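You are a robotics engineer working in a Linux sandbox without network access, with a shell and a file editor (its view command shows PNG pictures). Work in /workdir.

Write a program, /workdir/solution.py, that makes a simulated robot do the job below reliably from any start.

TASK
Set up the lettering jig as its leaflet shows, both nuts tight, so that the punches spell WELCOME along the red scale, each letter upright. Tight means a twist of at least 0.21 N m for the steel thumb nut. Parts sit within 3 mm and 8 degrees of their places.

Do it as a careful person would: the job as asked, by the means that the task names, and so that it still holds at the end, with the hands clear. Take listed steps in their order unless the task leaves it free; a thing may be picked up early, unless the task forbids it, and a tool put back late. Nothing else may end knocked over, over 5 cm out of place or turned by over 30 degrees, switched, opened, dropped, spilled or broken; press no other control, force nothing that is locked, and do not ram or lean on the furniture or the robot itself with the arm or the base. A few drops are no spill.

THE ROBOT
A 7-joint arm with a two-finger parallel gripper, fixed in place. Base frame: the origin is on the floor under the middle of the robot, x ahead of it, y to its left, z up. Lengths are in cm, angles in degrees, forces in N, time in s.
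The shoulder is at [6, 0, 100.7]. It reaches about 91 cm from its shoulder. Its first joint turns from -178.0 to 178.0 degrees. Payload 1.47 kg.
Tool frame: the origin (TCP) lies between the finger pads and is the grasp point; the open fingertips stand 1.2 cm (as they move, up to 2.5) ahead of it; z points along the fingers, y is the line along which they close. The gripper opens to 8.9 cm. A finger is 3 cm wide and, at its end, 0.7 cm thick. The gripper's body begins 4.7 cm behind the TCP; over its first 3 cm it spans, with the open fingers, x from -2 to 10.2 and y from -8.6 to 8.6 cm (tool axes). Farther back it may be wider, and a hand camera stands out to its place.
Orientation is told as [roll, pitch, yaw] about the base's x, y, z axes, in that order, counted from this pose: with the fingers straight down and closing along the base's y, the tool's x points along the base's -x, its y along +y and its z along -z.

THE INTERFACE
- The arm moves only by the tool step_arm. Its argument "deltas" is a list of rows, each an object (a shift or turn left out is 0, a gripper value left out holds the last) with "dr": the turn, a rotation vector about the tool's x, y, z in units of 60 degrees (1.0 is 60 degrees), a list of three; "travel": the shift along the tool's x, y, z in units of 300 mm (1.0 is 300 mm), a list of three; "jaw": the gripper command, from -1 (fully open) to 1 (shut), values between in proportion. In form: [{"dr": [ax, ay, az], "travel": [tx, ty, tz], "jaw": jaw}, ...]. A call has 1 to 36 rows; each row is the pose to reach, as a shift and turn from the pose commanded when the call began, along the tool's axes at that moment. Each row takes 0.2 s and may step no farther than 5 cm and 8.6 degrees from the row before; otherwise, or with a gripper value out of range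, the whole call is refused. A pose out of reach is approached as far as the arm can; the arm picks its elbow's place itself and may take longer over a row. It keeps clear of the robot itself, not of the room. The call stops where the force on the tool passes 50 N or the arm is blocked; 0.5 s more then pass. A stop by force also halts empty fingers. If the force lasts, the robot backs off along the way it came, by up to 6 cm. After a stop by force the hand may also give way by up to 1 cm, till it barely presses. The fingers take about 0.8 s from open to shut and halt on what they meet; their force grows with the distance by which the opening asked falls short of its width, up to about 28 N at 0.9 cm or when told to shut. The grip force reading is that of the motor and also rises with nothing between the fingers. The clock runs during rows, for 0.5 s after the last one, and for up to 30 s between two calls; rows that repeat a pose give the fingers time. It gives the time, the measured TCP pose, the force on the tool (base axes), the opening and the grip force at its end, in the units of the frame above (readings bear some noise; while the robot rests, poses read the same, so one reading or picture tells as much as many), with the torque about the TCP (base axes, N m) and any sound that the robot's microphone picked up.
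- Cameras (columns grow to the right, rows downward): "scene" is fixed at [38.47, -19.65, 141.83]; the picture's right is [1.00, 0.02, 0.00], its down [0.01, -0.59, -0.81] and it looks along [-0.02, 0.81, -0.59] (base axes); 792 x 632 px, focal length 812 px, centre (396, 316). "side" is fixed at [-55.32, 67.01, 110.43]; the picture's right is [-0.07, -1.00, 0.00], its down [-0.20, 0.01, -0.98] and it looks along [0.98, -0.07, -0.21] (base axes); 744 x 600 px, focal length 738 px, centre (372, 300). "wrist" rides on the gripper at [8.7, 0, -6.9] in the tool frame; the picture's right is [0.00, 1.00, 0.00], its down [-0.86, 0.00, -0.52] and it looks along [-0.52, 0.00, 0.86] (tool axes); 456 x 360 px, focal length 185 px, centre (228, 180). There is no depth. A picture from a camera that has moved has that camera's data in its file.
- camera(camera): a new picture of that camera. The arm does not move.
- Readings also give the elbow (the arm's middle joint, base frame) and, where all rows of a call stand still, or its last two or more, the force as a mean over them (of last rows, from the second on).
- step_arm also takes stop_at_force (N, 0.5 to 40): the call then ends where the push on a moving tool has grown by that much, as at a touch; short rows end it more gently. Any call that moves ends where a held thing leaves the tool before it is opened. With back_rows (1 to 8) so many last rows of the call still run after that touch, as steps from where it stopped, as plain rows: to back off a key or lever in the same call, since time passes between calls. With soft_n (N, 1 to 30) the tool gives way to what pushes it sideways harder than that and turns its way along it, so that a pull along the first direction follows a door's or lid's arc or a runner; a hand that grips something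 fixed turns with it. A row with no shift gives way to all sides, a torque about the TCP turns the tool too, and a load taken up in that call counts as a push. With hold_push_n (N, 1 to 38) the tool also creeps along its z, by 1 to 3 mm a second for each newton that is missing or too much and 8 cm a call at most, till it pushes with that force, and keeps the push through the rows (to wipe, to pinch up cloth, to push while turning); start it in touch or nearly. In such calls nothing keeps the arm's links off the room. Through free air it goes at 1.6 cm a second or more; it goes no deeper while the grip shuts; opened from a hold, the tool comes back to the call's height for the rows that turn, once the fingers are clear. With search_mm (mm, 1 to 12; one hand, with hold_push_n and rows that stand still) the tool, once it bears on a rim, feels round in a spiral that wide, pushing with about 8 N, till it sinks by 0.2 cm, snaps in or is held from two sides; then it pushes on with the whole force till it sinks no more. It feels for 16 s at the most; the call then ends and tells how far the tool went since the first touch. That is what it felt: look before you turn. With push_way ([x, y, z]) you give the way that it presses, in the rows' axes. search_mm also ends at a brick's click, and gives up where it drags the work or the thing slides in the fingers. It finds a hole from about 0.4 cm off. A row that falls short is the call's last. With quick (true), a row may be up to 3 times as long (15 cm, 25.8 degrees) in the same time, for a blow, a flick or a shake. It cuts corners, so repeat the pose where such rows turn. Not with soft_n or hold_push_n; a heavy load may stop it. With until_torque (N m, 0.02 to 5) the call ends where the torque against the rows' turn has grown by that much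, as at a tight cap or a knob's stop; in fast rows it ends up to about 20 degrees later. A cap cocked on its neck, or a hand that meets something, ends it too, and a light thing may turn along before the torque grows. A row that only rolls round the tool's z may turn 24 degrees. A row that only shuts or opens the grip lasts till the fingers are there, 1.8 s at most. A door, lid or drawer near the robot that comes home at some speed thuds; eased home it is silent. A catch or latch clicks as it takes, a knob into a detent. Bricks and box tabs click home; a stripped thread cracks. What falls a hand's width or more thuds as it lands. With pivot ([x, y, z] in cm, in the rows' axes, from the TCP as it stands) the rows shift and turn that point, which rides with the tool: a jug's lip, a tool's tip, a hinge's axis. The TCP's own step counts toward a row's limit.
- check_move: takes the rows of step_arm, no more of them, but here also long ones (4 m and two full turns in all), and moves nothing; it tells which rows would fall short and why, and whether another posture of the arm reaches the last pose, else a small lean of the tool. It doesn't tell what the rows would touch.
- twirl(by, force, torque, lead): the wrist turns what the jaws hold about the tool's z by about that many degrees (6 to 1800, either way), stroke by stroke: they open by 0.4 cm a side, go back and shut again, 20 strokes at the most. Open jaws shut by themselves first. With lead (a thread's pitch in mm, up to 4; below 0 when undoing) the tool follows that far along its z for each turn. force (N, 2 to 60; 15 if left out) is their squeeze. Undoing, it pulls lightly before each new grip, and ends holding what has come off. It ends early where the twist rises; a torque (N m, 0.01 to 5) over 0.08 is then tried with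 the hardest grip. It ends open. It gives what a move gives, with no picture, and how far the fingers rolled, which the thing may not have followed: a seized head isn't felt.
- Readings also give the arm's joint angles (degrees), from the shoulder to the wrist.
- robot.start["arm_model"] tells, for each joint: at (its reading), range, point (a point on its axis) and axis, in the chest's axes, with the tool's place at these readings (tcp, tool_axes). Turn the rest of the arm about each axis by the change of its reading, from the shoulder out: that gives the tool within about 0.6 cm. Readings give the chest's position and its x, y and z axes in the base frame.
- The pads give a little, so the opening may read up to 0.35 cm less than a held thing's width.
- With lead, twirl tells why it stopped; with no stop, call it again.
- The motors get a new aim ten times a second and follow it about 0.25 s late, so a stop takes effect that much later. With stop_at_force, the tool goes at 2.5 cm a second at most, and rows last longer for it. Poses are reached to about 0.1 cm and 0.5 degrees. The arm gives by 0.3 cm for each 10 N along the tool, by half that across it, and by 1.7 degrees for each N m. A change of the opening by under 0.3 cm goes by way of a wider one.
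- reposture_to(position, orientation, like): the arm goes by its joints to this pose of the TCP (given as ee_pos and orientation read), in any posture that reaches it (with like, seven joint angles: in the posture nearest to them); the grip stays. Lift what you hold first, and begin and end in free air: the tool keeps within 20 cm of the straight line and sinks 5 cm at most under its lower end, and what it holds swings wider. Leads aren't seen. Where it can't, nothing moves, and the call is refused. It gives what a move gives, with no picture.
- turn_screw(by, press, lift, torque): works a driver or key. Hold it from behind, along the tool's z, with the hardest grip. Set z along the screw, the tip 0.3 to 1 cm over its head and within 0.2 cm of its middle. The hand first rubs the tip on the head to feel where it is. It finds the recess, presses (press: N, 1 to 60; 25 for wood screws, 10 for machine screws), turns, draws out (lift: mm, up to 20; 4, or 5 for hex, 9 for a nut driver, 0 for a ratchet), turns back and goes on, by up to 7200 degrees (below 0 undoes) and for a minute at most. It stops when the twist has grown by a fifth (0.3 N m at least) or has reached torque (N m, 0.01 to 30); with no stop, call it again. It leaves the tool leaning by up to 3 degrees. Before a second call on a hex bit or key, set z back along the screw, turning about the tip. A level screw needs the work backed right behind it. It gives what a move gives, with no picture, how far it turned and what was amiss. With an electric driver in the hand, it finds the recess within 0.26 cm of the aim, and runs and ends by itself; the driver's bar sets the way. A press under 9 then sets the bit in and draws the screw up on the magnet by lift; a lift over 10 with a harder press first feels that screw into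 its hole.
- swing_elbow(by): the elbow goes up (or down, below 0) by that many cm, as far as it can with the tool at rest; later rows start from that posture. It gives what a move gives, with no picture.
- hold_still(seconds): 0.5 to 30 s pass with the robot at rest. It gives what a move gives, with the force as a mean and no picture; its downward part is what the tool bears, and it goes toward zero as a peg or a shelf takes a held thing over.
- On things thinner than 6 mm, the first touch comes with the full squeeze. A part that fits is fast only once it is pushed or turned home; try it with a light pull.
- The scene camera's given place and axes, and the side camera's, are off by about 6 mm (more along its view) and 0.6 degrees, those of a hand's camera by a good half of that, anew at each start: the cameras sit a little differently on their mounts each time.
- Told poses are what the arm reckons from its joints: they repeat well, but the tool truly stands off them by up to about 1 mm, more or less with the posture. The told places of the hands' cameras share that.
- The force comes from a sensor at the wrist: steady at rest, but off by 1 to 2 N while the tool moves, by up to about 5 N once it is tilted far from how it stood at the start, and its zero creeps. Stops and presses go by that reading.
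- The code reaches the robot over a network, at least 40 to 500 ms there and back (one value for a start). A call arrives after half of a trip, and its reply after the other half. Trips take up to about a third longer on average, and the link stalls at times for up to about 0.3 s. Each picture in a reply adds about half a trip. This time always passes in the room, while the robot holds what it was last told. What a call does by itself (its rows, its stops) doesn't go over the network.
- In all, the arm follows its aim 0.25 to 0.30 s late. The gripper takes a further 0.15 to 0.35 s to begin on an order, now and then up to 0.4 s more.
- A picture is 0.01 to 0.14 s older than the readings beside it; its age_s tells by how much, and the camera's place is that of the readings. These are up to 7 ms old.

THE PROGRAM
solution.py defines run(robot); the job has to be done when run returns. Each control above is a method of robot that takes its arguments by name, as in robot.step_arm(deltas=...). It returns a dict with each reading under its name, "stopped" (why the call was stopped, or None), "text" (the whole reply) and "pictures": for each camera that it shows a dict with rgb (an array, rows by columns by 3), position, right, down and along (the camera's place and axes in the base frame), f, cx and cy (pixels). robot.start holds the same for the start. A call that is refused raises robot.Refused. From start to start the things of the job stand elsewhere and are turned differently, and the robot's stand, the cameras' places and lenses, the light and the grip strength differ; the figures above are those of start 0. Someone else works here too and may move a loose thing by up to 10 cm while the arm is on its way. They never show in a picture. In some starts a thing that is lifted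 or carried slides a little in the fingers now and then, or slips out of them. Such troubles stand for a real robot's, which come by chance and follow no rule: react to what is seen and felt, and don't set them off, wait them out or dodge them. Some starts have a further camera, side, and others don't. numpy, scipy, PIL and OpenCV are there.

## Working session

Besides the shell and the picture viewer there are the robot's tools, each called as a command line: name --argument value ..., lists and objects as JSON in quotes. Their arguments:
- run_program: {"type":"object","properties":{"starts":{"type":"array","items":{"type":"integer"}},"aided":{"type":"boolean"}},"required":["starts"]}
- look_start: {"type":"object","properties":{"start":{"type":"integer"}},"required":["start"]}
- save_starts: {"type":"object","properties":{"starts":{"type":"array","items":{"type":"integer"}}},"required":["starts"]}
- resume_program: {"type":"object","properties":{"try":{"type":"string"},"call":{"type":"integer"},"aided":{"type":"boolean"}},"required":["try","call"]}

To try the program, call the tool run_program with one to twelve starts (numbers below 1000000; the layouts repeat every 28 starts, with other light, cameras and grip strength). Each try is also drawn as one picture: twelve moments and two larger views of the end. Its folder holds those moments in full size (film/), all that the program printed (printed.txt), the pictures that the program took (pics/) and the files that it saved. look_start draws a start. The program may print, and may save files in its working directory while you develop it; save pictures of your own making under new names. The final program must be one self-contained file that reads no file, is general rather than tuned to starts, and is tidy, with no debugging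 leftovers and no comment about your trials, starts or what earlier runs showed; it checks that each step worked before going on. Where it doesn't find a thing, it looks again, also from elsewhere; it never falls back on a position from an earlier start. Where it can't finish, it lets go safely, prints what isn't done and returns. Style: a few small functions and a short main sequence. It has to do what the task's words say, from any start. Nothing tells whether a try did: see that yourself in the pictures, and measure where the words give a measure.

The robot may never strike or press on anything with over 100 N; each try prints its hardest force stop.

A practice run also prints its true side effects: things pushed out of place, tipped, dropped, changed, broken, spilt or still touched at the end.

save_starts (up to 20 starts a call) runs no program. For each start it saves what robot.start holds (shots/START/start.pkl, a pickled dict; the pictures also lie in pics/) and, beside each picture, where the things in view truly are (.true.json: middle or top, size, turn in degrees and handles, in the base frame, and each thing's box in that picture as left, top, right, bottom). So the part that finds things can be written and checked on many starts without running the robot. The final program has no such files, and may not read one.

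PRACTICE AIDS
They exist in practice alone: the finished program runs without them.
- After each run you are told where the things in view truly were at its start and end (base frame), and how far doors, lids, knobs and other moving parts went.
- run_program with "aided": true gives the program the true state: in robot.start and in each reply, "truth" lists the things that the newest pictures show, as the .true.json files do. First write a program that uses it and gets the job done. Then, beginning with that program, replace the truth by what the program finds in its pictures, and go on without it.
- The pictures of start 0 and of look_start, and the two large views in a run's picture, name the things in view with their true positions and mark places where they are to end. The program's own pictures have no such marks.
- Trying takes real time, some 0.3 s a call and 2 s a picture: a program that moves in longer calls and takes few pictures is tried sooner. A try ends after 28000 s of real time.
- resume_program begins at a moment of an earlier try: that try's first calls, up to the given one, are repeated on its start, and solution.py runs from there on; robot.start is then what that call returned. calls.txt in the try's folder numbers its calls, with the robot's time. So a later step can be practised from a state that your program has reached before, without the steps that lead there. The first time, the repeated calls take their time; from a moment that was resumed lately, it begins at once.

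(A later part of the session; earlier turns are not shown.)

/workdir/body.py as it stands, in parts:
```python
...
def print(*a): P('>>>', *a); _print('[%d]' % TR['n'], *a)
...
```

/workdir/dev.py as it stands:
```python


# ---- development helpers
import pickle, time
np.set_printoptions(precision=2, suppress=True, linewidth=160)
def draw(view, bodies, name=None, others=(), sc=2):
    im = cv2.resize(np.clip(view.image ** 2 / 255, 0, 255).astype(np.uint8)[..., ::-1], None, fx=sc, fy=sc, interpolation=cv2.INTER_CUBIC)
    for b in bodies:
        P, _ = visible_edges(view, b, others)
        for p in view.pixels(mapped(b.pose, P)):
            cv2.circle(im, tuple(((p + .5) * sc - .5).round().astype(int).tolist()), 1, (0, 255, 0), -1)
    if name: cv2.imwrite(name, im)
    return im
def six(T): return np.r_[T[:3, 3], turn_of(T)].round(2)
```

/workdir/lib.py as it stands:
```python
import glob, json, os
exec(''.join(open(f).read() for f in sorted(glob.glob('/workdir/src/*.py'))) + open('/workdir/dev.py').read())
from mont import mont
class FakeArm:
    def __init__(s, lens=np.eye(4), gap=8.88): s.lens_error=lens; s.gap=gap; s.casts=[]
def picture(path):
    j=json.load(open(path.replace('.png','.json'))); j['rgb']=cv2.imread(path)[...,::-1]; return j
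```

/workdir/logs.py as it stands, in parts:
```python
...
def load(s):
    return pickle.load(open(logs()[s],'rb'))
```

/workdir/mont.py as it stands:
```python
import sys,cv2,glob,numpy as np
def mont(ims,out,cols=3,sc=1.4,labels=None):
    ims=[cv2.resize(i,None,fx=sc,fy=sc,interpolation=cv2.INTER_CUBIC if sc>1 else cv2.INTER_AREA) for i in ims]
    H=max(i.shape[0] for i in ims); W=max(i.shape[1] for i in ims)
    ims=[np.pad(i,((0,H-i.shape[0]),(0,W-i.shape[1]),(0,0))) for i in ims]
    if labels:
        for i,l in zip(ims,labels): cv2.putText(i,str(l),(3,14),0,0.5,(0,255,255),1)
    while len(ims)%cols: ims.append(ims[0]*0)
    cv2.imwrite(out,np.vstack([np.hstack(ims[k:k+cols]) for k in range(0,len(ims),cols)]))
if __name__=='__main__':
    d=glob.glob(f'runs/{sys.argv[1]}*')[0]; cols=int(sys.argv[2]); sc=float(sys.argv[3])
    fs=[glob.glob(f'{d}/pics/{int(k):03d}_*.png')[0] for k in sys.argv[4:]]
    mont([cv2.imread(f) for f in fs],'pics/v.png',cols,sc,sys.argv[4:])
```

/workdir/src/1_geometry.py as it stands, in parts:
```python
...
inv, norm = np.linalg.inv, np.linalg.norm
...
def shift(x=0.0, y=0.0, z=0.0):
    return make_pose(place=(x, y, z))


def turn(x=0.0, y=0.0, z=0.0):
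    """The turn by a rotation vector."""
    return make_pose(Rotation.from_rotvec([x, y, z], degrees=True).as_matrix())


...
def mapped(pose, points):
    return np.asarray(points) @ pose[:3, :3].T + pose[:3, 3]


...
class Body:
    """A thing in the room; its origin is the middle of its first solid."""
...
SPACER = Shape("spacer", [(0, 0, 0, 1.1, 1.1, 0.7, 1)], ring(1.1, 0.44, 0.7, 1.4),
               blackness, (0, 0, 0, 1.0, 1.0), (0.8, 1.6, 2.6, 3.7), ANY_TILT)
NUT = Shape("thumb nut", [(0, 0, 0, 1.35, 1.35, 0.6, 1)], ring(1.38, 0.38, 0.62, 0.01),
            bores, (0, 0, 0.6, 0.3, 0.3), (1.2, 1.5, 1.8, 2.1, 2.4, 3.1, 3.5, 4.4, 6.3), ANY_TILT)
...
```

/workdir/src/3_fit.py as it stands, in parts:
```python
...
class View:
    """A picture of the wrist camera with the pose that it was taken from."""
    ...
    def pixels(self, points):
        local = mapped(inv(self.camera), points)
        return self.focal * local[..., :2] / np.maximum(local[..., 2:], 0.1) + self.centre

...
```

```bash
cd /workdir; sed -i 's/np.float64//g; s/  */ /g' runs/028*/trace.txt; head -112 runs/028_start0/trace.txt | cut -c1-200; tail -1 runs/028_start0/trace.txt
```

```text
[26] stock -CEELM-OW [('ate', -8.1, -6.6, 1.7, 3), ('bar', -2.2, -1.4, 2.2, 1), ('cer', 13.5, 0.0, 1.1, 2), ('cer', 11.7, -10.4, 0.8, 36), ('nut', 11.7, -6.0, 1.1, 4), ('nut', -7.0, -12.9, 0.4, 4)]
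[26] survey lens [-0.22 -0.38 -0.53 -0.17 -0.21 -0.02] anvil [ 24.82 75. 74.9 -0. -0. -45.11] board [ 47.59 47.27 74.42 0.01 0.03 -43.81]
[27] STOP stopped in row 22: the force on the tool passed its limit at 50 N (the readings are from after the stop); the commanded pose is now the measured one [18.73, 78.68, 80.05] [-0.2, -0.9, 0.0]
[28] REPOSE [37.8, -20.3, 38.0, 124.2, 17.5, 52.5, -13.0] None
[32] closed gap 0.81 off [ 0.02 -0.04 -0.04] F [ 0.3 -0.5 0.5] hover []
[40] refind anvil [-0. -2.5 -0. 0. 0. 12.09] [(78.9), (72.5)] err[ 0.05 0.04 -0. ] tilt 0/0
[43] closed gap 0.81 off [-0.01 -0.02 0.04] F [-0.5 -0.1 0.2] hover []
[51] refind anvil [ 0.8 -4.79 -0. 0. 0. 23.99] [(74.8), (72.1)] err[ 0.1 0.05 -0. ] tilt 0/0
[54] closed gap 0.81 off [-0.04 0.01 0.03] F [ 2.5 -0.1 0.1] hover []
[62] refind anvil [ 0.54 -7.62 -0. 0. 0. 34.7 ] [(71.1), (71.4)] err[ 0.11 0.04 -0. ] tilt 0/0
[65] closed gap 0.81 off [-0.08 0.01 0.05] F [ 2. -0.7 0.1] hover []
[73] refind anvil [ 0.68 -8.33 -0. 0. 0. 31.44] [(71.0), (70.1)] err[ 0.1 0.04 -0. ] tilt 0/0
[76] closed gap 0.81 off [-0.01 0.01 0.06] F [ 2.2 -0.2 0.2] hover []
[84] refind anvil [ 0.73 -8.8 -0. 0. 0. 33.45] [(70.3), (70.0)] err[ 0. 0.07 -0. ] tilt 0/0
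[90] inspect door plate True [-8.1 -6.6 1.6] ratings 0.69 0.69 1 err[-0. 0.14 0.08] tilt 0/0 
[90] grip door plate cost 1.02 direct True open 4.2 lean 0 wrist 79 spare 15.0 hold [0. 0. 2.22] cpu 0
[94] closed gap 3.59 off [ 0.05 -0.02 -0.01] F [ 0. -0.1 0. ] hover [0.77]
[97] load [-0.01 -0.03 0.03 -0. 0.23 0.01] err[0.06 0.11 0.05] tilt 0/0
[97] anvil 1 [-0. 0. 0.] share 0.90 err[ 0. 0.07 -0. ] tilt 0/0
[99] lower True drop 0.12 [-0.07 -0.04 0.08 -0.1 0.03 0.27] F [-0.2 0.1 -1.3]
[106] anvil 3 [0.04 0.01 0.02] share 0.83 err[ 0.04 0.08 -0. ] tilt 0/0
[106] inspect door plate True [-35. -4.5 1.6] ratings 0.95 0.95 1 err[0.13 0.1 0.19] tilt 0/0 in anvil [ 0.08 0.04 1.19 -0. -0. -179.85]
[106] == installed door plate
[112] inspect spacer True [13.4 0. 1. ] ratings 0.83 0.83 1 err[ 0.01 -0. -0.13] tilt 0/0 
[112] grip spacer cost 0.00 direct True open 3.6 lean 0 wrist 3 spare 8.6 hold [ 0. -0. 2.08] cpu 0
[116] closed gap 2.15 off [-0.02 0.05 -0.02] F [ 0.1 0. -0.1] hover [0.81]
[119] load [-0.26 0. -0.07 0.01 -2.4 -0. ] err[ 0.1 -0.22 -0.25] tilt 2/0
[119] anvil 1 [-0. -0. 0.] share 0.86 err[ 0.04 0.08 -0. ] tilt 0/0
[122] search [ 0.02 -0.29 -4.59] z 83.34 stopped in row 3: it sank and bears again, or is held from two sides; 
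[123] lower True drop 0.00 [-0.18 -0.01 -0.2 0.5 -0.5 -0.08] F [ 0.1 -0.9 1.7]
[130] anvil 3 [0.05 0. 0.11] share 0.86 err[ 0.09 0.07 -0. ] tilt 0/0
[130] inspect spacer True [-43.1 -9.5 2.3] ratings 0.83 0.83 1 err[ 0.04 0.03 -0.03] tilt 0/0 in anvil [ -9.45 0.07 1.88 0. 0. -51.49]
[130] == installed spacer
[136] inspect spacer True [ 11.7 -10.4 0.6] ratings 0.87 0.87 1 err[ 0.05 0.02 -0.08] tilt 35/32 
[136] grip spacer cost 1.18 direct True open 3.6 lean 35 wrist 12 spare 31.9 hold [-0.07 0. 2.18] cpu 0
[140] closed gap 2.04 off [ 0. -0.01 -0.07] F [-1.8 0.8 2.5] hover [0.9]
[143] load [-0.22 -0.01 -0.15 0.01 -0.91 0. ] err[ 0.02 -0.26 -0.29] tilt 1/3
[143] anvil 1 [ 0. 0. -0.] share 0.72 err[ 0.09 0.07 -0. ] tilt 0/0
[146] search [-0.2 -0.38 -4.52] z 83.53 stopped in row 3: it sank and bears again, or is held from two sides; 
[147] lower True drop 0.00 [-0.32 0.01 -0.19 -0.67 -0.57 0.81] F [-0.1 -0.5 1.8]
[154] anvil 3 [-0.06 -0.01 -0.16] share 0.78 err[ 0.03 0.07 -0. ] tilt 0/0
[154] inspect spacer True [-27.1 0.5 2.3] ratings 0.78 0.78 1 err[ 0.06 0.08 -0.04] tilt 2/0 in anvil [ 9.43 0.01 1.87 1.21 2.14 -48.96]
[154] == installed spacer
[160] inspect guide bar True [-2.2 -1.4 2.3] ratings 0.77 0.77 1 err[0. 0.01 0.14] tilt 2/0 
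[160] grip guide bar cost 0.31 direct True open 4.6 lean 2 wrist 81 spare 9.6 hold [ 0. -0. 2.] cpu 0
[164] closed gap 3.26 off [ 0.02 -0.02 -0.06] F [-0.1 -0.6 -0.4] hover [0.86]
[167] load [ 0.03 -0. -0.08 -0.02 0.06 0.07] err[0.04 0.08 0.02] tilt 0/3
[167] anvil 1 [ 0. 0. -0.] share 0.85 err[ 0.03 0.07 -0. ] tilt 0/0
[170] search [ 0.03 -0.07 -3.08] z 83.55 stopped in row 3: it sank and bears again, or is held from two sides; 
[171] lower True drop 0.00 [-0.06 0.02 0.04 0.02 -0.35 0.16] F [ 0.1 -0.2 -2. ]
[178] anvil 3 [ 0.02 -0.01 0.16] share 0.78 err[ 0.05 0.06 -0. ] tilt 0/0
[178] inspect guide bar True [-35. -4.5 3.8] ratings 0.83 0.83 1 err[ 0.12 0.1 -0.06] tilt 2/0 in anvil [ 0.07 0.06 3.35 0.07 -3.18 179.91]
[178] == installed guide bar
[184] inspect thumb nut True [11.8 -6. 1. ] ratings 0.68 0.68 1 err[0.03 0.08 0.02] tilt 0/0 
[184] grip thumb nut cost 0.35 direct True open 4.1 lean 0 wrist -3 spare 14.8 hold [ 0. -0. 2.17] cpu 1
[188] closed gap 2.81 off [ 0.03 -0.01 -0.01] F [-0.1 -0.3 -0.4] hover [0.73]
[191] load [-0.17 -0.02 -0.02 -0.01 0.33 0. ] err[ 0.14 -0.07 -0.02] tilt 0/0
[191] anvil 1 [ 0. 0. -0.] share 0.99 err[ 0.05 0.06 -0. ] tilt 0/0
[194] search [ 0.07 -0.06 -0.77] z 83.40 stopped in row 3: it sank and bears again, or is held from two sides; 
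[195] lower True drop 0.00 [-0.06 -0.05 -0.05 0.1 0.03 -1.43] F [ 0.1 -1.6 2.4]
[202] anvil 3 [0.05 0.02 0.12] share 0.81 err[ 0.1 0.07 -0. ] tilt 0/0
[202] inspect thumb nut True [-43.1 -9.4 6. ] ratings 0.76 0.76 1 err[ 0.08 0.18 -0.03] tilt 7/0 in anvil [ -9.43 0.15 5.58 7.03 2.04 -48.89]
[202] == installed thumb nut
[208] inspect thumb nut True [ -7. -12.9 0.2] ratings 0.58 0.63 229 err[ 0.14 -0.02 -0. ] tilt 0/0 
[208] grip thumb nut cost 0.35 direct True open 4.1 lean 0 wrist -2 spare 21.5 hold [ 0. -0. 2.17] cpu 1
[212] closed gap 2.81 off [0.03 0.02 0.05] F [-0.4 -0.1 -0.3] hover [0.58]
[215] load [-0.19 -0. -0.02 -0. -0.36 -0. ] err[ 0.05 -0.18 -0.11] tilt 1/1
[215] anvil 1 [-0. 0. 0.] share 0.58 err[ 0.1 0.07 -0. ] tilt 0/0
[218] search [-0.06 -0.22 -0.89] z 83.41 stopped in row 3: it sank and bears again, or is held from two sides; 
[219] lower True drop 0.00 [-0.22 0.05 -0.12 0.1 -0.26 0.07] F [-0.6 -1.4 3. ]
[226] anvil 3 [-0.08 -0.02 -0.28] share 0.79 err[ 0.01 0.06 -0. ] tilt 0/0
[226] inspect thumb nut True [-27.2 0.5 6.1] ratings 0.77 0.77 1 err[ 0.04 0.16 -0.01] tilt 7/0 in anvil [ 9.41 0.1 5.59 3.73 6.37 -61.94]
[226] == installed thumb nut
[232] anvil 3 [0.11 0.02 0.19] share 0.80 err[ 0.12 0.06 -0. ] tilt 0/0
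[232] nut height 5.59
[235] twirl None [9.93, 70.08, 82.64] [0.04, 0.01, 0.01]
[236] twirl None [9.92, 70.05, 82.49] [0.07, 0.0, 0.01]
[237] twirl None [9.89, 70.13, 82.22] [0.06, -0.01, 0.02]
[238] twirl the twist at the wrist rose to the torque asked for [9.92, 70.17, 82.21] [0.08, 0.0, 0.01]
[244] anvil 3 [-0.04 0. 0.03] share 0.74 err[ 0.09 0.07 -0. ] tilt 0/0
[244] nut height 4.85
[250] anvil 3 [-0.08 -0.02 -0.23] share 0.76 err[ 0.01 0.07 -0. ] tilt 0/0
[250] nut height 5.59
[253] twirl None [28.36, 66.21, 82.61] [0.06, 0.01, 0.01]
[254] twirl None [28.36, 66.28, 82.39] [0.06, 0.01, 0.01]
[255] twirl None [28.37, 66.3, 82.11] [0.06, -0.02, 0.01]
[256] twirl the twist at the wrist rose to the torque asked for [28.37, 66.29, 82.11] [0.05, 0.01, 0.02]
[262] anvil 3 [-0. 0.01 -0.07] share 0.76 err[ 0. 0.07 -0. ] tilt 0/0
[262] nut height 4.83
[268] anvil 3 [0.08 0.02 0.21] share 0.81 err[ 0.09 0.07 -0. ] tilt 0/0
[268] nut height 4.85
[271] twirl the twist at the wrist rose to the torque asked for [9.94, 70.09, 82.05] [0.05, 0.01, 0.0]
[277] anvil 3 [ 0.01 -0.01 0.07] share 0.75 err[ 0.1 0.06 -0. ] tilt 0/0
[277] nut height 4.81
[283] letter W [0.83 0.46 0.42 0.49] 3
[283] inspect punch W True [17.6 7. 4. ] ratings 0.69 0.69 1 err[ 0.1 0.04 -0.03] tilt 1/0 
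[283] grip punch W cost 0.70 direct True open 2.6 lean 16 wrist 10 spare 7.9 hold [-0.6 -0. 4.74] cpu 0
[287] closed gap 1.18 off [-0.05 -0.01 0.06] F [-0.1 -0.2 -0.6] hover [0.71]
[290] load [ 0.03 -0.01 -0.01 -0.98 -0.03 -0.01] err[ 0.06 0.1 -0.03] tilt 1/1
[290] anvil 1 [ 0. 0. -0.] share 0.78 err[ 0.1 0.06 -0. ] tilt 0/0
[292] lower True drop 0.00 [-0.02 -0.02 -0.03 -0.03 0.14 0.12] F [-0.1 0.1 0.1]
[299] anvil 3 [-0.02 0. -0.1 ] share 0.80 err[ 0.07 0.06 -0. ] tilt 0/0
[299] inspect punch W False [-40.1 -7.7 5.3] ratings 0.15 0.15 1 err[ 0.12 0.05 -0. ] tilt 0/0 in anvil [-5.98 -0.01 4.8 0. 0. 0.1 ]
[299] >>> Trouble: no punch W is to be seen.
[323] refind anvil [ 0.76 -8.78 -0. 0. 0. 33.42] [(70.3), (70.0)] 
[323] refind punch board [35.7 -3.45 -0.48 0. 0. 1.23] [(64.1), (63.2)] err[ 0.08 0.07 -1.08] tilt 0/0
[323] anvil 12 [-0. -0. -0.] share 0.76 
[323] stock -CEELM-O- []
[323] >>> Trouble: no punch W is to be seen.
[347] refind anvil [ 0.76 -8.77 -0. 0. 0. 33.43] [(70.3), (70.0)] 
[347] refind punch board [35.69 -3.44 -0.48 0. 0. 1.15] [(64.1), (63.2)] err[ 0.08 0.09 -1.08] tilt 0/0
[347] anvil 12 [-0. -0. -0.01] share 0.67 
[420] real 1595 cpu 60 pictures 162
```

```bash
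cd /workdir && f(){ grep -v -e ' anvil [13] ' -e 'refind punch' -e 'anvil 12' $1 | sed 's/stopped in row 3: //; s/; the commanded pose is now the measured one//' | cut -c1-175; }; f runs/028_start24/trace.txt | sed -n '1,14p'; echo; f runs/028_start27/trace.txt | sed -n '1,32p'; echo;  f runs/028_start21/trace.txt | sed -n '9,46p'
```

```text
[26] stock -CEELM-OW [('ate', -8.1, -6.6, 1.7, 1), ('bar', -7.4, -3.0, 2.2, 1), ('nut', -2.9, 3.3, 1.1, 2), ('cer', 1.4, -12.4, 0.3, 3), ('nut', 8.2, -1.5, 1.1, 1), ('cer', 11
[26] survey lens [-0.17 -0.43 -0.35 0.11 0.05 -0.08] anvil [ 24.71 67.99 75.17 -0. -0.01 -44.93] board [ 46.82 40.52 74.72 0. 0.05 -44.88]
[27] STOP stopped in row 22: the force on the tool passed its limit at 50 N (the readings are from after the stop) [18.81, 72.08, 80.79] [-0.8, -0.6, -1.0]
[28] REPOSE [-37.1, 27.9, 127.2, 122.4, -30.1, 57.7, 22.3] None
[32] closed gap 0.81 off [-0.06 -0.04 -0. ] F [-2.6 1. -0.3] hover []
[40] refind anvil [ 1.06 -2.23 -0. 0. 0.01 11.65] [(71.5), (65.7)] err[0.08 0.05 0.27] tilt 0/0
[43] closed gap 0.81 off [-0.02 -0.02 -0.03] F [-1.1 0.2 -0.1] hover []
[51] refind anvil [ 1.13 -3. -0. 0. 0.01 15.25] [(70.3), (65.6)] err[-0.01 0.06 0.27] tilt 0/0
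[57] inspect door plate True [-8.1 -6.6 1.6] ratings 0.69 0.69 1 err[0.05 0.17 0.44] tilt 0/0 
[57] grip door plate None
[57] grip door plate cost 0.09 direct False open 5.0 lean 0 wrist 81 spare 20.8 hold [-0. -0. 2.22] cpu 0
[63] inspect guide bar True [-7.5 -3. 2.2] ratings 0.85 0.85 1 err[0.04 0.2 0.33] tilt 0/0 
[63] grip guide bar cost 0.09 direct False open 4.6 lean 0 wrist 81 spare 17.3 hold [-0. 0. 2.] cpu 0
[67] closed gap 3.21 off [0.03 0.01 0.02] F [-0.6 0.2 0.3] hover [0.89]

[26] stock -CEELM-OW [('ate', -8.0, -6.6, 1.6, 3), ('bar', -8.0, -0.0, 2.2, 1), ('cer', 9.6, -11.3, 0.7, 90), ('cer', 11.9, 12.1, 0.5, 2), ('nut', 16.8, 0.5, 1.1, 2), ('nut', 
[26] survey lens [ 0.11 -0.11 -0.04 -0.32 0.1 0.18] anvil [ 24.69 60.85 75. -0. -0.01 -45.04] board [ 46.65 32.53 74.53 0.01 0.01 -44.89]
[32] inspect door plate True [-8. -6.6 1.6] ratings 0.78 0.78 1 err[0.02 0.02 0.18] tilt 0/0 
[32] grip door plate cost 0.19 direct True open 5.0 lean 0 wrist 87 spare 27.2 hold [0. 0. 2.22] cpu 0
[36] closed gap 3.6 off [-0.05 -0.02 0.02] F [-0.3 -0.4 1.2] hover [0.84]
[39] load [ 0.09 -0. 0.01 -0. 0.07 0.01] err[-0.08 0.03 0.19] tilt 0/0
[41] lower True drop 0.14 [ 0.02 -0.01 0.06 -0. 0.05 0.1 ] F [ 0.6 0.4 -1.1]
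[48] inspect door plate True [-35.5 4.5 1.6] ratings 0.77 0.77 1 err[-0.12 0.03 0.22] tilt 4/0 in anvil [ -0.01 -0.03 1.12 -0.05 6.23 -179.42]
[48] == installed door plate
[54] inspect spacer True [ 9.6 -11.3 0.6] ratings 0.75 0.75 1 err[-0.03 0.03 0.08] tilt 89/90 
[54] grip spacer cost 5.45 direct True open 2.8 lean 48 wrist 31 spare 37.3 hold [-0.8 -0. 2.71] cpu 1
[59] >>> Trouble: the fingers did not get hold.
[83] refind anvil [-0.02 -0.02 0. -0. 0.01 0.11] [(68.5), (59.8)] 
[83] stock -CEELM-OW [('bar', -8.0, -0.0, 2.2, 1), ('cer', 12.0, 12.1, 0.4, 2), ('nut', 8.6, 2.4, 1.1, 3), ('nut', 16.8, 0.5, 1.0, 2), ('cer', 9.5, -10.7, 0.6, 89)]
[89] inspect spacer True [12. 12. 0.3] ratings 0.81 0.81 1 err[-0.05 -0.04 0.1 ] tilt 0/0 
[89] grip spacer cost 0.00 direct True open 3.6 lean 0 wrist 2 spare 6.2 hold [ 0. -0. 2.08] cpu 0
[93] closed gap 2.11 off [-0.02 -0.03 0.02] F [ 0.1 0.3 -0.1] hover [0.8]
[96] load [ 0.05 0.01 0.01 0.01 1.1 -0. ] err[0.12 0.98 0.02] tilt 1/1
[99] search [-0.07 0.25 0.04] z 83.46 
[99] lower False drop 0.00 [ 0.33 0.1 4.55 0.31 -0.5 -0.92] F [-2.9 1.8 4.8]
[101] load [ 0.01 -0. 0.06 0. 1.24 -0. ] err[0.16 0.96 0.05] tilt 2/2
[104] search [-0.07 -0.03 -4.43] z 83.35 it sank and bears again, or is held from two sides; 
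[105] lower True drop 0.00 [-0.48 -0.25 0.04 -0.59 0.34 0.85] F [ 0. -0.1 0.3]
[112] inspect spacer True [-44. 3.5 2.3] ratings 0.04 0.94 229 err[-0.12 -0.01 0.03] tilt 3/0 in anvil [ -8.45 -1.16 1.82 -1.04 2.9 -107.8 ]
[112] grip spacer cost 0.25 direct True open 3.6 lean 3 wrist 23 spare 7.2 hold [0.8 0. 2.08] cpu 0
[116] closed gap 2.21 off [-0. -0.03 0.08] F [ 0.2 -0.1 -0.3] hover [0.89]
[119] load [-0.18 0.03 -0.19 -0.01 -0.75 -0. ] err[-0.16 -0.18 -0.16] tilt 1/3
[122] search [-0.15 -0.22 -4.52] z 83.38 it sank and bears again, or is held from two sides; 
[123] lower True drop 0.00 [-0.2 0.09 -0.24 0.03 -0.59 -0.22] F [-0.1 -0.3 1.6]
[130] inspect spacer True [-45. 4.6 2.3] ratings 0.91 0.91 1 err[-0.14 -0.02 0. ] tilt 2/0 in anvil [ -9.47 -0.06 1.8 1.06 1.75 -22.54]
[130] == installed spacer
[136] inspect spacer True [ 9.5 -10.8 0.5] ratings 0.71 0.71 1 err[-0.06 -0.03 -0.07] tilt 88/90 

[50] inspect door plate True [-34.5 5. 1.5] ratings 0.85 0.85 1 err[-0.16 0.02 0.03] tilt 4/0 in anvil [ -0.04 -0.05 0.99 -0.27 5.68 -179.59]
[50] == installed door plate
[56] inspect spacer True [ 8.2 -0.2 1.1] ratings 0.81 0.81 1 err[-0.07 0.12 -0.02] tilt 0/0 
[56] grip spacer cost 0.00 direct True open 3.6 lean 0 wrist -3 spare 23.2 hold [0. 0. 2.08] cpu 0
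[60] closed gap 2.16 off [-0.04 0.03 -0. ] F [ 0.3 -0.1 0. ] hover [0.87]
[63] load [-0.24 0.03 -0.27 -0.01 -1.64 -0. ] err[-0.17 -0.18 -0.31] tilt 2/0
[66] search [-0.11 -0.11 -0.84] z 83.45 it sank and bears again, or is held from two sides; 
[68] search [-0.05 -0.11 -0.07] z 82.62 it sank and bears again, or is held from two sides; 
[68] lower False drop 0.00 [-0.16 0.18 3.36 0.1 -1.14 0.49] F [-0.6 -1.5 1. ]
[70] load [-0.29 -0.01 0.04 0. -0.63 -0. ] err[-0.12 -0.44 -0.42] tilt 1/23
[73] search [-0.16 -0.28 -0.5 ] z 83.10 it sank and bears again, or is held from two sides; 
[75] search [-0.03 -0.11 -0.03] z 82.61 it sank and bears again, or is held from two sides; 
[75] lower False drop 0.00 [-0.55 0.22 3.43 0.59 -0.27 -0.33] F [-0.2 -1.7 1.5]
[77] load [-0.05 0.01 -0.05 -0. -0.14 0. ] err[-0.17 -0.5 -0.48] tilt 0/24
[80] search [-0.15 0.44 -3.92] z 82.92 it sank and bears again, or is held from two sides; 
[81] lower True drop 0.00 [ 0.84 0.12 -0.2 0.1 -0.01 -0.21] F [ 0.3 -0.4 1.7]
[88] inspect spacer True [-44.8 6.6 2.2] ratings 0.04 0.89 229 err[-0.1 0.07 -0.14] tilt 2/0 in anvil [ -10.53 0.85 1.72 1.35 -1.5 -147.7 ]
[88] grip spacer cost 0.23 direct True open 3.6 lean 2 wrist 20 spare 1.8 hold [-0.8 0. 2.08] cpu 0
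[92] closed gap 2.16 off [0.03 0.01 0.03] F [0.3 0.3 0.3] hover [0.63]
[95] load [-0.38 0.02 -0.2 0. -1.72 -0. ] err[-0.12 -0.27 -0.36] tilt 2/1
[98] search [-0.52 -0.13 -0.27] z 83.24 
[100] search [ 0.16 -0.42 -0.64] z 83.00 it sank and bears again, or is held from two sides; 
[102] search [-0.02 -0.06 -0.1 ] z 82.35 it sank and bears again, or is held from two sides; 
[102] lower False drop 0.00 [-0.5 0.36 3.16 -0.28 -1.52 0.8 ] F [-0.6 0.2 1. ]
[104] load [-0.21 0.01 0.03 0.01 1.47 -0. ] err[-0.15 -0.47 -0.47] tilt 2/19
[107] search [ 0.91 0.25 -4.26] z 83.04 it sank and bears again, or is held from two sides; 
[108] lower True drop 0.00 [ 0.09 -0.96 -0.31 -0.1 -0.75 -0.81] F [-0.1 0. 0.8]
[115] inspect spacer True [-43.3 6.7 2.3] ratings 0.2 0.88 229 err[-0.11 0.12 -0.1 ] tilt 0/0 in anvil [-9.03 1.22 1.75 0. 0. 24.28]
[115] grip spacer cost 0.03 direct True open 3.6 lean 0 wrist -46 spare 4.1 hold [ 0. -0. 2.08] cpu 0
[119] closed gap 2.12 off [-0.03 0. -0.01] F [ 0.1 -0.4 0.5] hover [0.26]
[122] load [-0.33 0.03 -0.23 -0.01 -1.76 -0. ] err[-0.16 -0.2 -0.37] tilt 2/0
[125] search [-0.18 0.29 -0.12] z 83.34 
[125] lower False drop 0.00 [ 0.36 0.21 4.07 -0.02 -0.26 0.18] F [-0.6 -0.2 5.2]
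[127] load [-0.05 -0.01 -0.04 0. 3.33 0. ] err[-0.11 -0.32 -0.45] tilt 3/10
[130] search [-0.43 -0.38 -3.4 ] z 83.32 it sank and bears again, or is held from two sides; 
[132] search [ 0.01 -0.01 -1.07] z 79.91 it sank and bears again, or is held from two sides; 
[133] lower True drop 0.00 [-0.68 0.4 -0.37 -0.5 -0.83 -0.14] F [-0.3 -0.7 0.6]
[140] inspect spacer False [-43.8 5.5 2.4] ratings 0.21 0.44 229 err[0.26 0.43 0.04] tilt 0/0 in anvil [ -9.39 0.04 1.9 0. 0. 134.81]
```

```bash
cd /workdir && f(){ grep -v -e ' anvil [13] ' -e 'refind punch' -e 'anvil 12' -e twirl -e installed -e 'closed' $1 | sed 's/stopped in row 3: //; s/; the commanded pose is now the measured one//; s/it sank and bears again, or is held from two sides;/sank/' | cut -c1-165; }; f runs/028_start22/trace.txt | sed -n '1,62p'; echo; f runs/028_start26/trace.txt | sed -n '3,16p'; grep -h -e load -e search -e REPOSE runs/028_start26/trace.txt | cut -c1-110
```

```text
[26] stock -CEELM-OW [('ate', -8.1, -6.6, 1.6, 3), ('bar', -7.4, 3.2, 1.8, 24), ('cer', 7.5, -3.9, 1.1, 2), ('cer', 18.5, 0.1, 1.1, 2), ('nut', 15.0, -5.7, 1.1, 7), 
[26] survey lens [ 0.08 0.48 0.15 -0.43 0.05 0.38] anvil [ 24.82 67.96 75.02 -0. -0. -45.14] board [ 46.76 39.65 74.54 0.01 -0.04 -44.85]
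[37] refind anvil [ 0.95 -1.7 -0. 0. 0. 9.07] [(72.4), (65.9)] err[0.09 0.08 0.12] tilt 0/0
[48] refind anvil [ 1.08 -3.08 -0. 0. 0. 15.63] [(70.3), (65.6)] err[0.1 0.02 0.12] tilt 0/0
[54] inspect door plate True [-8. -6.6 1.6] ratings 0.78 0.78 1 err[0.12 0.03 0.19] tilt 0/0 
[54] grip door plate cost 0.20 direct True open 5.0 lean 0 wrist 82 spare 21.6 hold [-0. 0. 2.22] cpu 0
[61] load [ 0.08 0. 0.01 -0. -0.09 -0.17] err[0.06 0.04 0.15] tilt 0/0
[63] >>> Trouble: the part slipped out of the fingers.
[88] refind anvil [ 1.06 -3.11 -0. 0. 0. 15.74] [(70.2), (65.6)] 
[88] stock -CEELM-OW [('ate', -34.5, 1.5, 1.7, 2), ('bar', -7.3, 3.2, 1.8, 24), ('cer', 18.5, 0.2, 1.1, 2), ('cer', 7.6, -3.8, 1.1, 2), ('nut', 15.1, -5.7, 1.1, 1), 
[94] inspect door plate True [-34.5 1.5 1.6] ratings 0.79 0.79 1 err[0.06 0.04 0.22] tilt 2/0 in anvil [-0.05 -0.01 1.1 -1.43 0.49 0.48]
[100] inspect spacer True [18.5 0.2 1. ] ratings 0.88 0.88 1 err[0.07 0.04 0.03] tilt 0/0 
[100] grip spacer cost 0.00 direct True open 3.6 lean 0 wrist 3 spare 12.2 hold [0. 0. 2.08] cpu 0
[107] load [-0.28 0.02 -0.19 -0. -1.85 -0. ] err[-0.08 -0.28 -0.17] tilt 2/0
[110] search [-0.05 -0.31 -4.51] z 83.49 sank 
[111] lower True drop 0.00 [-0.39 0.09 -0.2 0.9 -1.05 0.17] F [ 0.1 -0.1 2.4]
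[118] inspect spacer True [-43.5 -1.1 2.3] ratings 0.84 0.84 1 err[ 0.04 -0. 0.03] tilt 0/0 in anvil [ -9.46 -0. 1.81 0. 0. -30.76]
[124] inspect spacer True [ 7.6 -3.8 1.1] ratings 0.99 0.99 1 err[0.13 0. 0.14] tilt 0/0 
[124] grip spacer cost 0.00 direct True open 3.6 lean 0 wrist 6 spare 18.7 hold [ 0. -0. 2.08] cpu 0
[131] load [-0.27 0.02 -0.27 0. -1.74 0. ] err[-0.13 -0.23 -0.2 ] tilt 2/0
[134] search [-0.13 -0.12 -0.85] z 83.58 sank 
[136] search [-0.09 -0.2 -0.19] z 82.71 sank 
[138] search [-0.12 -0.17 -1.08] z 82.51 sank 
[140] search [ 0. -0.01 -1.17] z 81.39 sank 
[140] lower False drop 0.00 [-0.36 0.02 0.91 0.41 -5.34 0.17] F [-0.1 0.9 0.4]
[142] load [-0.15 0.01 -0.04 -0.01 3.67 0. ] err[-0.13 -0.21 -0.24] tilt 4/9
[145] search [-0.21 -0.41 -3.56] z 83.53 sank 
[147] search [-0.02 -0.02 -0.88] z 79.93 sank 
[148] lower True drop 0.00 [-0.69 0.01 -0.32 0.69 -1.37 0.19] F [-0.1 0.7 0.4]
[155] inspect spacer True [-25.3 3.7 2.3] ratings 0.79 0.79 1 err[0.04 0.1 0.05] tilt 1/0 in anvil [ 9.47 -0.1 1.83 0.59 -0.92 -74.85]
[161] inspect guide bar True [-7.3 3.2 1.7] ratings 0.96 0.96 1 err[0.08 0.07 0.08] tilt 25/24 
[161] grip guide bar cost 7.18 direct False open 3.3 lean 20 wrist -6 spare 19.5 hold [-1.75 -0. 2.75] cpu 0
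[168] load [-0.03 -0.02 0.02 0.9 0.1 -0.06] err[0.02 0.03 0.16] tilt 1/1
[171] set aside [-8. 1. 2.2]
[177] inspect guide bar True [-8. 1.2 2.2] ratings 0.89 0.89 1 err[0.08 0.01 0.14] tilt 2/0 
[177] grip guide bar cost 2.87 direct True open 3.8 lean 15 wrist 83 spare 13.3 hold [-0.85 0. 2.7 ] cpu 1
[184] load [-0.02 0.01 0.02 -0.03 0.11 -0.11] err[0.06 0.03 0.12] tilt 0/2
[187] search [ 0.02 -0.1 -2.42] z 83.71 sank 
[188] lower True drop 0.00 [-0.03 0.14 0.06 0.36 -0.91 -0.39] F [ 0.5 0.5 -2.2]
[195] inspect guide bar True [-34.4 1.3 3.9] ratings 0.92 0.92 1 err[0.03 0.02 0.11] tilt 2/0 in anvil [ -0.08 -0.06 3.39 -0.26 2.38 179.89]
[201] inspect thumb nut True [15.1 -5.7 1. ] ratings 0.78 0.78 1 err[0.12 0.08 0.14] tilt 0/0 
[201] grip thumb nut cost 0.35 direct True open 4.1 lean 0 wrist -4 spare 18.8 hold [-0. -0. 2.17] cpu 1
[208] load [-0.16 0.03 -0.05 -0. -0.47 -0. ] err[ 0. -0.06 0.03] tilt 0/0
[211] search [-0.12 -0.33 -0.93] z 83.61 sank 
[212] lower True drop 0.00 [-0.21 0.05 -0.13 -0.8 -0.57 -0.16] F [-0.3 -0.6 3. ]
[219] inspect thumb nut True [-43.5 -1.1 6.1] ratings 0.72 0.72 1 err[0.07 0.06 0.1 ] tilt 3/0 in anvil [ -9.46 0.04 5.58 0.39 2.55 -31.55]
[225] inspect thumb nut True [ 11. -10.5 0.6] ratings 0.68 0.68 1 err[0.07 0.04 0.11] tilt 32/31 
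[225] grip thumb nut cost 1.49 direct True open 4.1 lean 17 wrist 15 spare 30.1 hold [-0.89 0. 2.18] cpu 1
[232] load [-0.09 0.02 0.05 -0.01 0.83 -0. ] err[ 0. -0.01 0.19] tilt 1/1
[234] lower True drop 0.00 [-0.04 0.11 0.24 0.03 -0.13 0.14] F [-0.5 0. -1.4]
[241] inspect thumb nut True [-25.3 3.6 6. ] ratings 0.78 0.78 1 err[-0.01 0.06 0.06] tilt 4/0 in anvil [ 9.44 -0.1 5.54 -2.8 3.66 -104.5 ]
[247] nut height 5.53
[259] nut height 4.85
[265] nut height 5.54
[277] nut height 4.81
[283] nut height 4.77
[292] nut height 5.00
[298] inspect punch W False [17.6 7. 4. ] ratings 0.21 0.21 1 err[0.04 0.07 0.14] tilt 0/0 
[298] >>> Trouble: no punch W is to be seen.
[322] refind anvil [ 1.11 -3.29 -0. 0. 0. 14.82] [(70.2), (65.2)] 
[322] stock -CEELM-OW []
[328] inspect punch W False [17.6 7. 4. ] ratings 0.32 0.32 1 err[0.03 0.08 0.14] tilt 0/0 

[32] inspect door plate True [-8. -6.6 1.6] ratings 0.91 0.91 1 err[ 0.01 -0.09 0.12] tilt 0/0 
[32] grip door plate cost 0.18 direct True open 5.0 lean 0 wrist 87 spare 30.6 hold [-0. 0. 2.22] cpu 0
[39] load [-0.01 0.03 -0.04 -0.01 0.07 -0.12] err[-0.04 -0.08 0.08] tilt 0/0
[41] >>> Trouble: the part slipped out of the fingers.
[66] refind anvil [-0.01 -0.01 0. 0. 0.01 0.13] [(64.5), (55.1)] 
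[66] stock -CEELM-OW [('ate', -35.8, 2.9, 1.6, 3), ('bar', -8.0, -0.0, 2.2, 1), ('cer', -25.0, -7.3, 0.3, 2), ('cer', 12.2, -9.2, 1.1, 2), ('nut', -7.7, -13.9, 0.3, 
[72] inspect door plate True [-35.9 3. 1.6] ratings 0.88 0.88 1 err[-0.1 0.02 0.15] tilt 3/0 in anvil [-0.1 -0.04 1.08 2.61 0.12 0.2 ]
[78] inspect spacer True [-24.9 -7.3 0.3] ratings 0.96 0.96 1 err[ 0. -0.04 0.07] tilt 0/0 
[78] grip spacer cost 0.00 direct True open 3.6 lean 0 wrist -6 spare 27.3 hold [0. 0. 2.08] cpu 0
[85] load [-0.2 0.04 -0.21 -0.01 -1.76 -0. ] err[-0.13 -0.19 -0.12] tilt 2/0
[88] search [-0.17 -0.25 -1.22] z 83.54 sank 
[90] search [-0.01 -0.03 -0.59] z 82.31 sank 
[92] search [ 0. -0.01 -0.69] z 81.68 sank 
[94] search [-0.01 0.01 -0.75] z 80.96 sank 
[39] load [-0.01 0.03 -0.04 -0.01 0.07 -0.12] err[-0.04 -0.08 0.08] tilt 0/0
[85] load [-0.2 0.04 -0.21 -0.01 -1.76 -0. ] err[-0.13 -0.19 -0.12] tilt 2/0
[88] search [-0.17 -0.25 -1.22] z 83.54 stopped in row 3: it sank and bears again, or is held from two sides; 
[90] search [-0.01 -0.03 -0.59] z 82.31 stopped in row 3: it sank and bears again, or is held from two sides; 
[92] search [ 0. -0.01 -0.69] z 81.68 stopped in row 3: it sank and bears again, or is held from two sides; 
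[94] search [-0.01 0.01 -0.75] z 80.96 stopped in row 3: it sank and bears again, or is held from two sides; 
[96] load [-0.14 0.01 -0.11 0. -0.65 -0. ] err[-0.18 -0.36 -0.21] tilt 1/1
[99] search [-0.23 -0.28 -4.52] z 83.51 stopped in row 3: it sank and bears again, or is held from two sides; 
[120] load [-0.19 0.03 -0.27 -0.01 -1.15 -0. ] err[-0.13 -0.21 -0.15] tilt 1/1
[123] search [-0.03 -0.01 -0.73] z 83.51 stopped in row 3: it sank and bears again, or is held from two sides;
[125] search [-0.11 -0.16 -0.34] z 82.78 stopped in row 3: it sank and bears again, or is held from two sides;
[127] search [-0.1 -0.12 -1. ] z 82.43 stopped in row 3: it sank and bears again, or is held from two sides; 
[129] search [-0.05 -0.05 -2.26] z 81.42 stopped in row 3: it sank and bears again, or is held from two sides;
[131] load [-0.13 0.01 -0.15 -0. 2.36 0. ] err[-0.23 -0.24 -0.25] tilt 2/7
[134] search [-0.14 -0.09 -4.4 ] z 83.56 stopped in row 3: it sank and bears again, or is held from two sides;
[155] load [ 0. 0.03 0.05 -0.02 0.14 -0.1 ] err[-0.05 -0.06 0.12] tilt 0/0
[158] search [-0.07 -0.01 -3.13] z 83.48 stopped in row 3: it sank and bears again, or is held from two sides;
[211] load [-0.13 0.01 -0.07 -0. -0.33 0. ] err[-0.05 -0.23 -0.07] tilt 1/0
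[214] search [ 0.07 -0.2 -0.87] z 83.53 stopped in row 3: it sank and bears again, or is held from two sides; 
[235] load [-0.02 0.04 0.04 -0.02 0.82 0. ] err[-0.06 -0.02 0.17] tilt 1/3
[238] search [ 0.03 0.2 -0.95] z 83.61 stopped in row 3: it sank and bears again, or is held from two sides; 
[310] load [-0.02 -0.08 -0.08 0.41 0.02 0.01] err[-0.02 -0. -0.1 ] tilt 0/2
```

```bash
cd /workdir && cat > lg.py <<'EOF'
from lib import *
def load_run(name):
    V,L,home,B=pickle.load(open(f'/workdir/runs/{name}/log.pkl','rb')); arm=FakeArm(L); D={}
    for n,p,g,T in V:
        arm.gap=g; v=View(p,arm); v.gap=g; v.truth=T; D[n]=v
    return D,home,B
def crop(view,point,bodies=(),half=45,sc=4,others=()):
    im=draw(view,bodies,others=others,sc=sc); c=((view.pixels(np.array(point))+.5)*sc).astype(int); h=half*sc
    im=cv2.copyMakeBorder(im,h,h,h,h,cv2.BORDER_CONSTANT); c=np.clip(c,0,np.array(im.shape[1::-1])-2*h)
    return im[c[1]:c[1]+2*h,c[0]:c[0]+2*h]
def near(view,key,p): return min((t for t in view.truth if key in t['name']),key=lambda t:norm(np.subtract(t['centre'],p)))
def sheet(ims,name,cols=4):
    ims=list(ims)+[ims[0]*0]*(-len(ims)%cols)
    cv2.imwrite(name,np.vstack([np.hstack(ims[i:i+cols]) for i in range(0,len(ims),cols)]))
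EOF
cat > t17.py <<'EOF'
from lg import *
ims=[]
for name,ns,key,sh in (('028_start0',(119,191),None,None),('028_start27',(96,119),None,None),('028_start21',(63,70),None,None),('028_start26',(85,211),None,None)):
    D,home,B=load_run(name)
    for n in ns:
        v=D[n]; sh=NUT if v.gap>2.5 else SPACER
        p=v.tool@shift(0,0,2.08 if sh is SPACER else 2.17)@turn(x=180)
        t=near(v,'nut' if sh is NUT else 'spacer',p[:3,3]); print(name,n,v.gap,mapped(inv(v.tool),t['centre']),t['tilt'])
        im=crop(v,p[:3,3],[Body(sh,p)],half=32,sc=5); ims.append((255*(im/255.)**.6).astype(np.uint8))
sheet(ims,'pics/a.png')
EOF
python3 t17.py; grep -E '^(39|40|41|42) ' runs/028_start26/joints.txt; grep -E '^(60|61|62|63|64) ' runs/028_start22/joints.txt
```

```text
028_start0 119 2.15 [-0.03 -0.08  1.92] 0
028_start0 191 2.81 [-0.12 -0.12  2.17] 0
028_start27 96 2.11 [-0.91  0.13  2.07] 1
028_start27 119 2.21 [0.83 0.08 2.03] 3
028_start21 63 2.16 [-0.01  0.14  2.04] 0
028_start21 70 2.05 [-0.06  0.1   1.9 ] 23
028_start26 85 2.18 [0.01 0.04 2.16] 0
028_start26 211 2.86 [0.11 0.04 2.16] 0
40 90.0 step 7 [-71 -39 138  94  30  59 -78] r 59 z 84 lean 0 wrist 60 spare 12.5 53 
41 91.1 step 25 [-71 -39 138  94  30  59 -78] r 59 z 84 lean 0 wrist 60 spare 12.5 53 
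42 92.4 step 2 [-71 -39 138  94  30  59 -78] r 59 z 84 lean 0 wrist 60 spare 12.5 53 
60 156.1 step 15 [-88 -52 151  66  24  68 -86] r 67 z 84 lean 0 wrist 75 spare 4.5 59 
62 158.8 step 7 [-87 -52 150  66  25  68 -88] r 67 z 84 lean 0 wrist 76 spare 4.6 59 
63 161.6 step 25 [-87 -53 150  67  26  66 -88] r 67 z 83 lean 0 wrist 76 spare 4.8 57 
64 162.8 step 2 [-87 -54 150  67  26  66 -88] r 67 z 83 lean 0 wrist 76 spare 4.8 57 
```

View /workdir/pics/a.png

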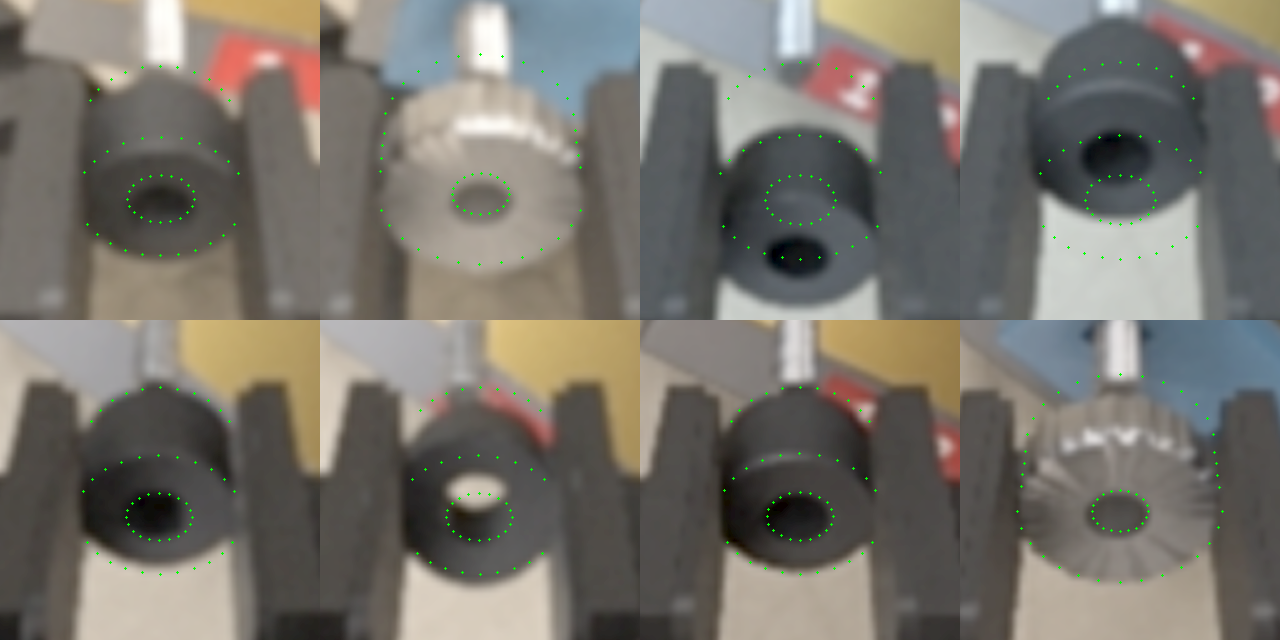

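```bash
cd /workdir && cat > t18.py <<'EOF'
from lg import *
ims=[]
for name,ns,key in (('028_start22',(215,219,221,225,288,292),'nut'),('028_start26',(166,170),'nut'),('028_start0',(295,297,299),'blue letter'),('028_start22',(298,),'blue letter')):
    D,home,B=load_run(name)
    for n in ns:
        v=D[min(D,key=lambda k:abs(k-n))]; t=near(v,key,v.tool[:3,3]); print(name,n,t['centre'],t['tilt'])
        im=crop(v,t['centre'],[],half=32,sc=5); ims.append((255*(im/255.)**.9).astype(np.uint8))
sheet(ims,'pics/a.png')
EOF
python3 t18.py
```

```text
028_start22 215 [15.1, 69.5, 80.5] 0
028_start22 219 [15.1, 69.5, 80.5] 0
028_start22 221 [47.0, 24.4, 75.0] 31
028_start22 225 [47.0, 24.4, 75.0] 31
028_start22 288 [15.1, 69.5, 79.7] 0
028_start22 292 [15.1, 69.5, 79.7] 0
028_start26 166 [29.3, 25.6, 74.6] 0
028_start26 170 [29.3, 25.6, 74.6] 0
028_start0 295 [13.2, 69.4, 79.7] 0
028_start0 297 [13.2, 69.4, 79.7] 0
028_start0 299 [13.2, 69.4, 79.7] 0
028_start22 298 [64.1, 32.1, 78.4] 0
```

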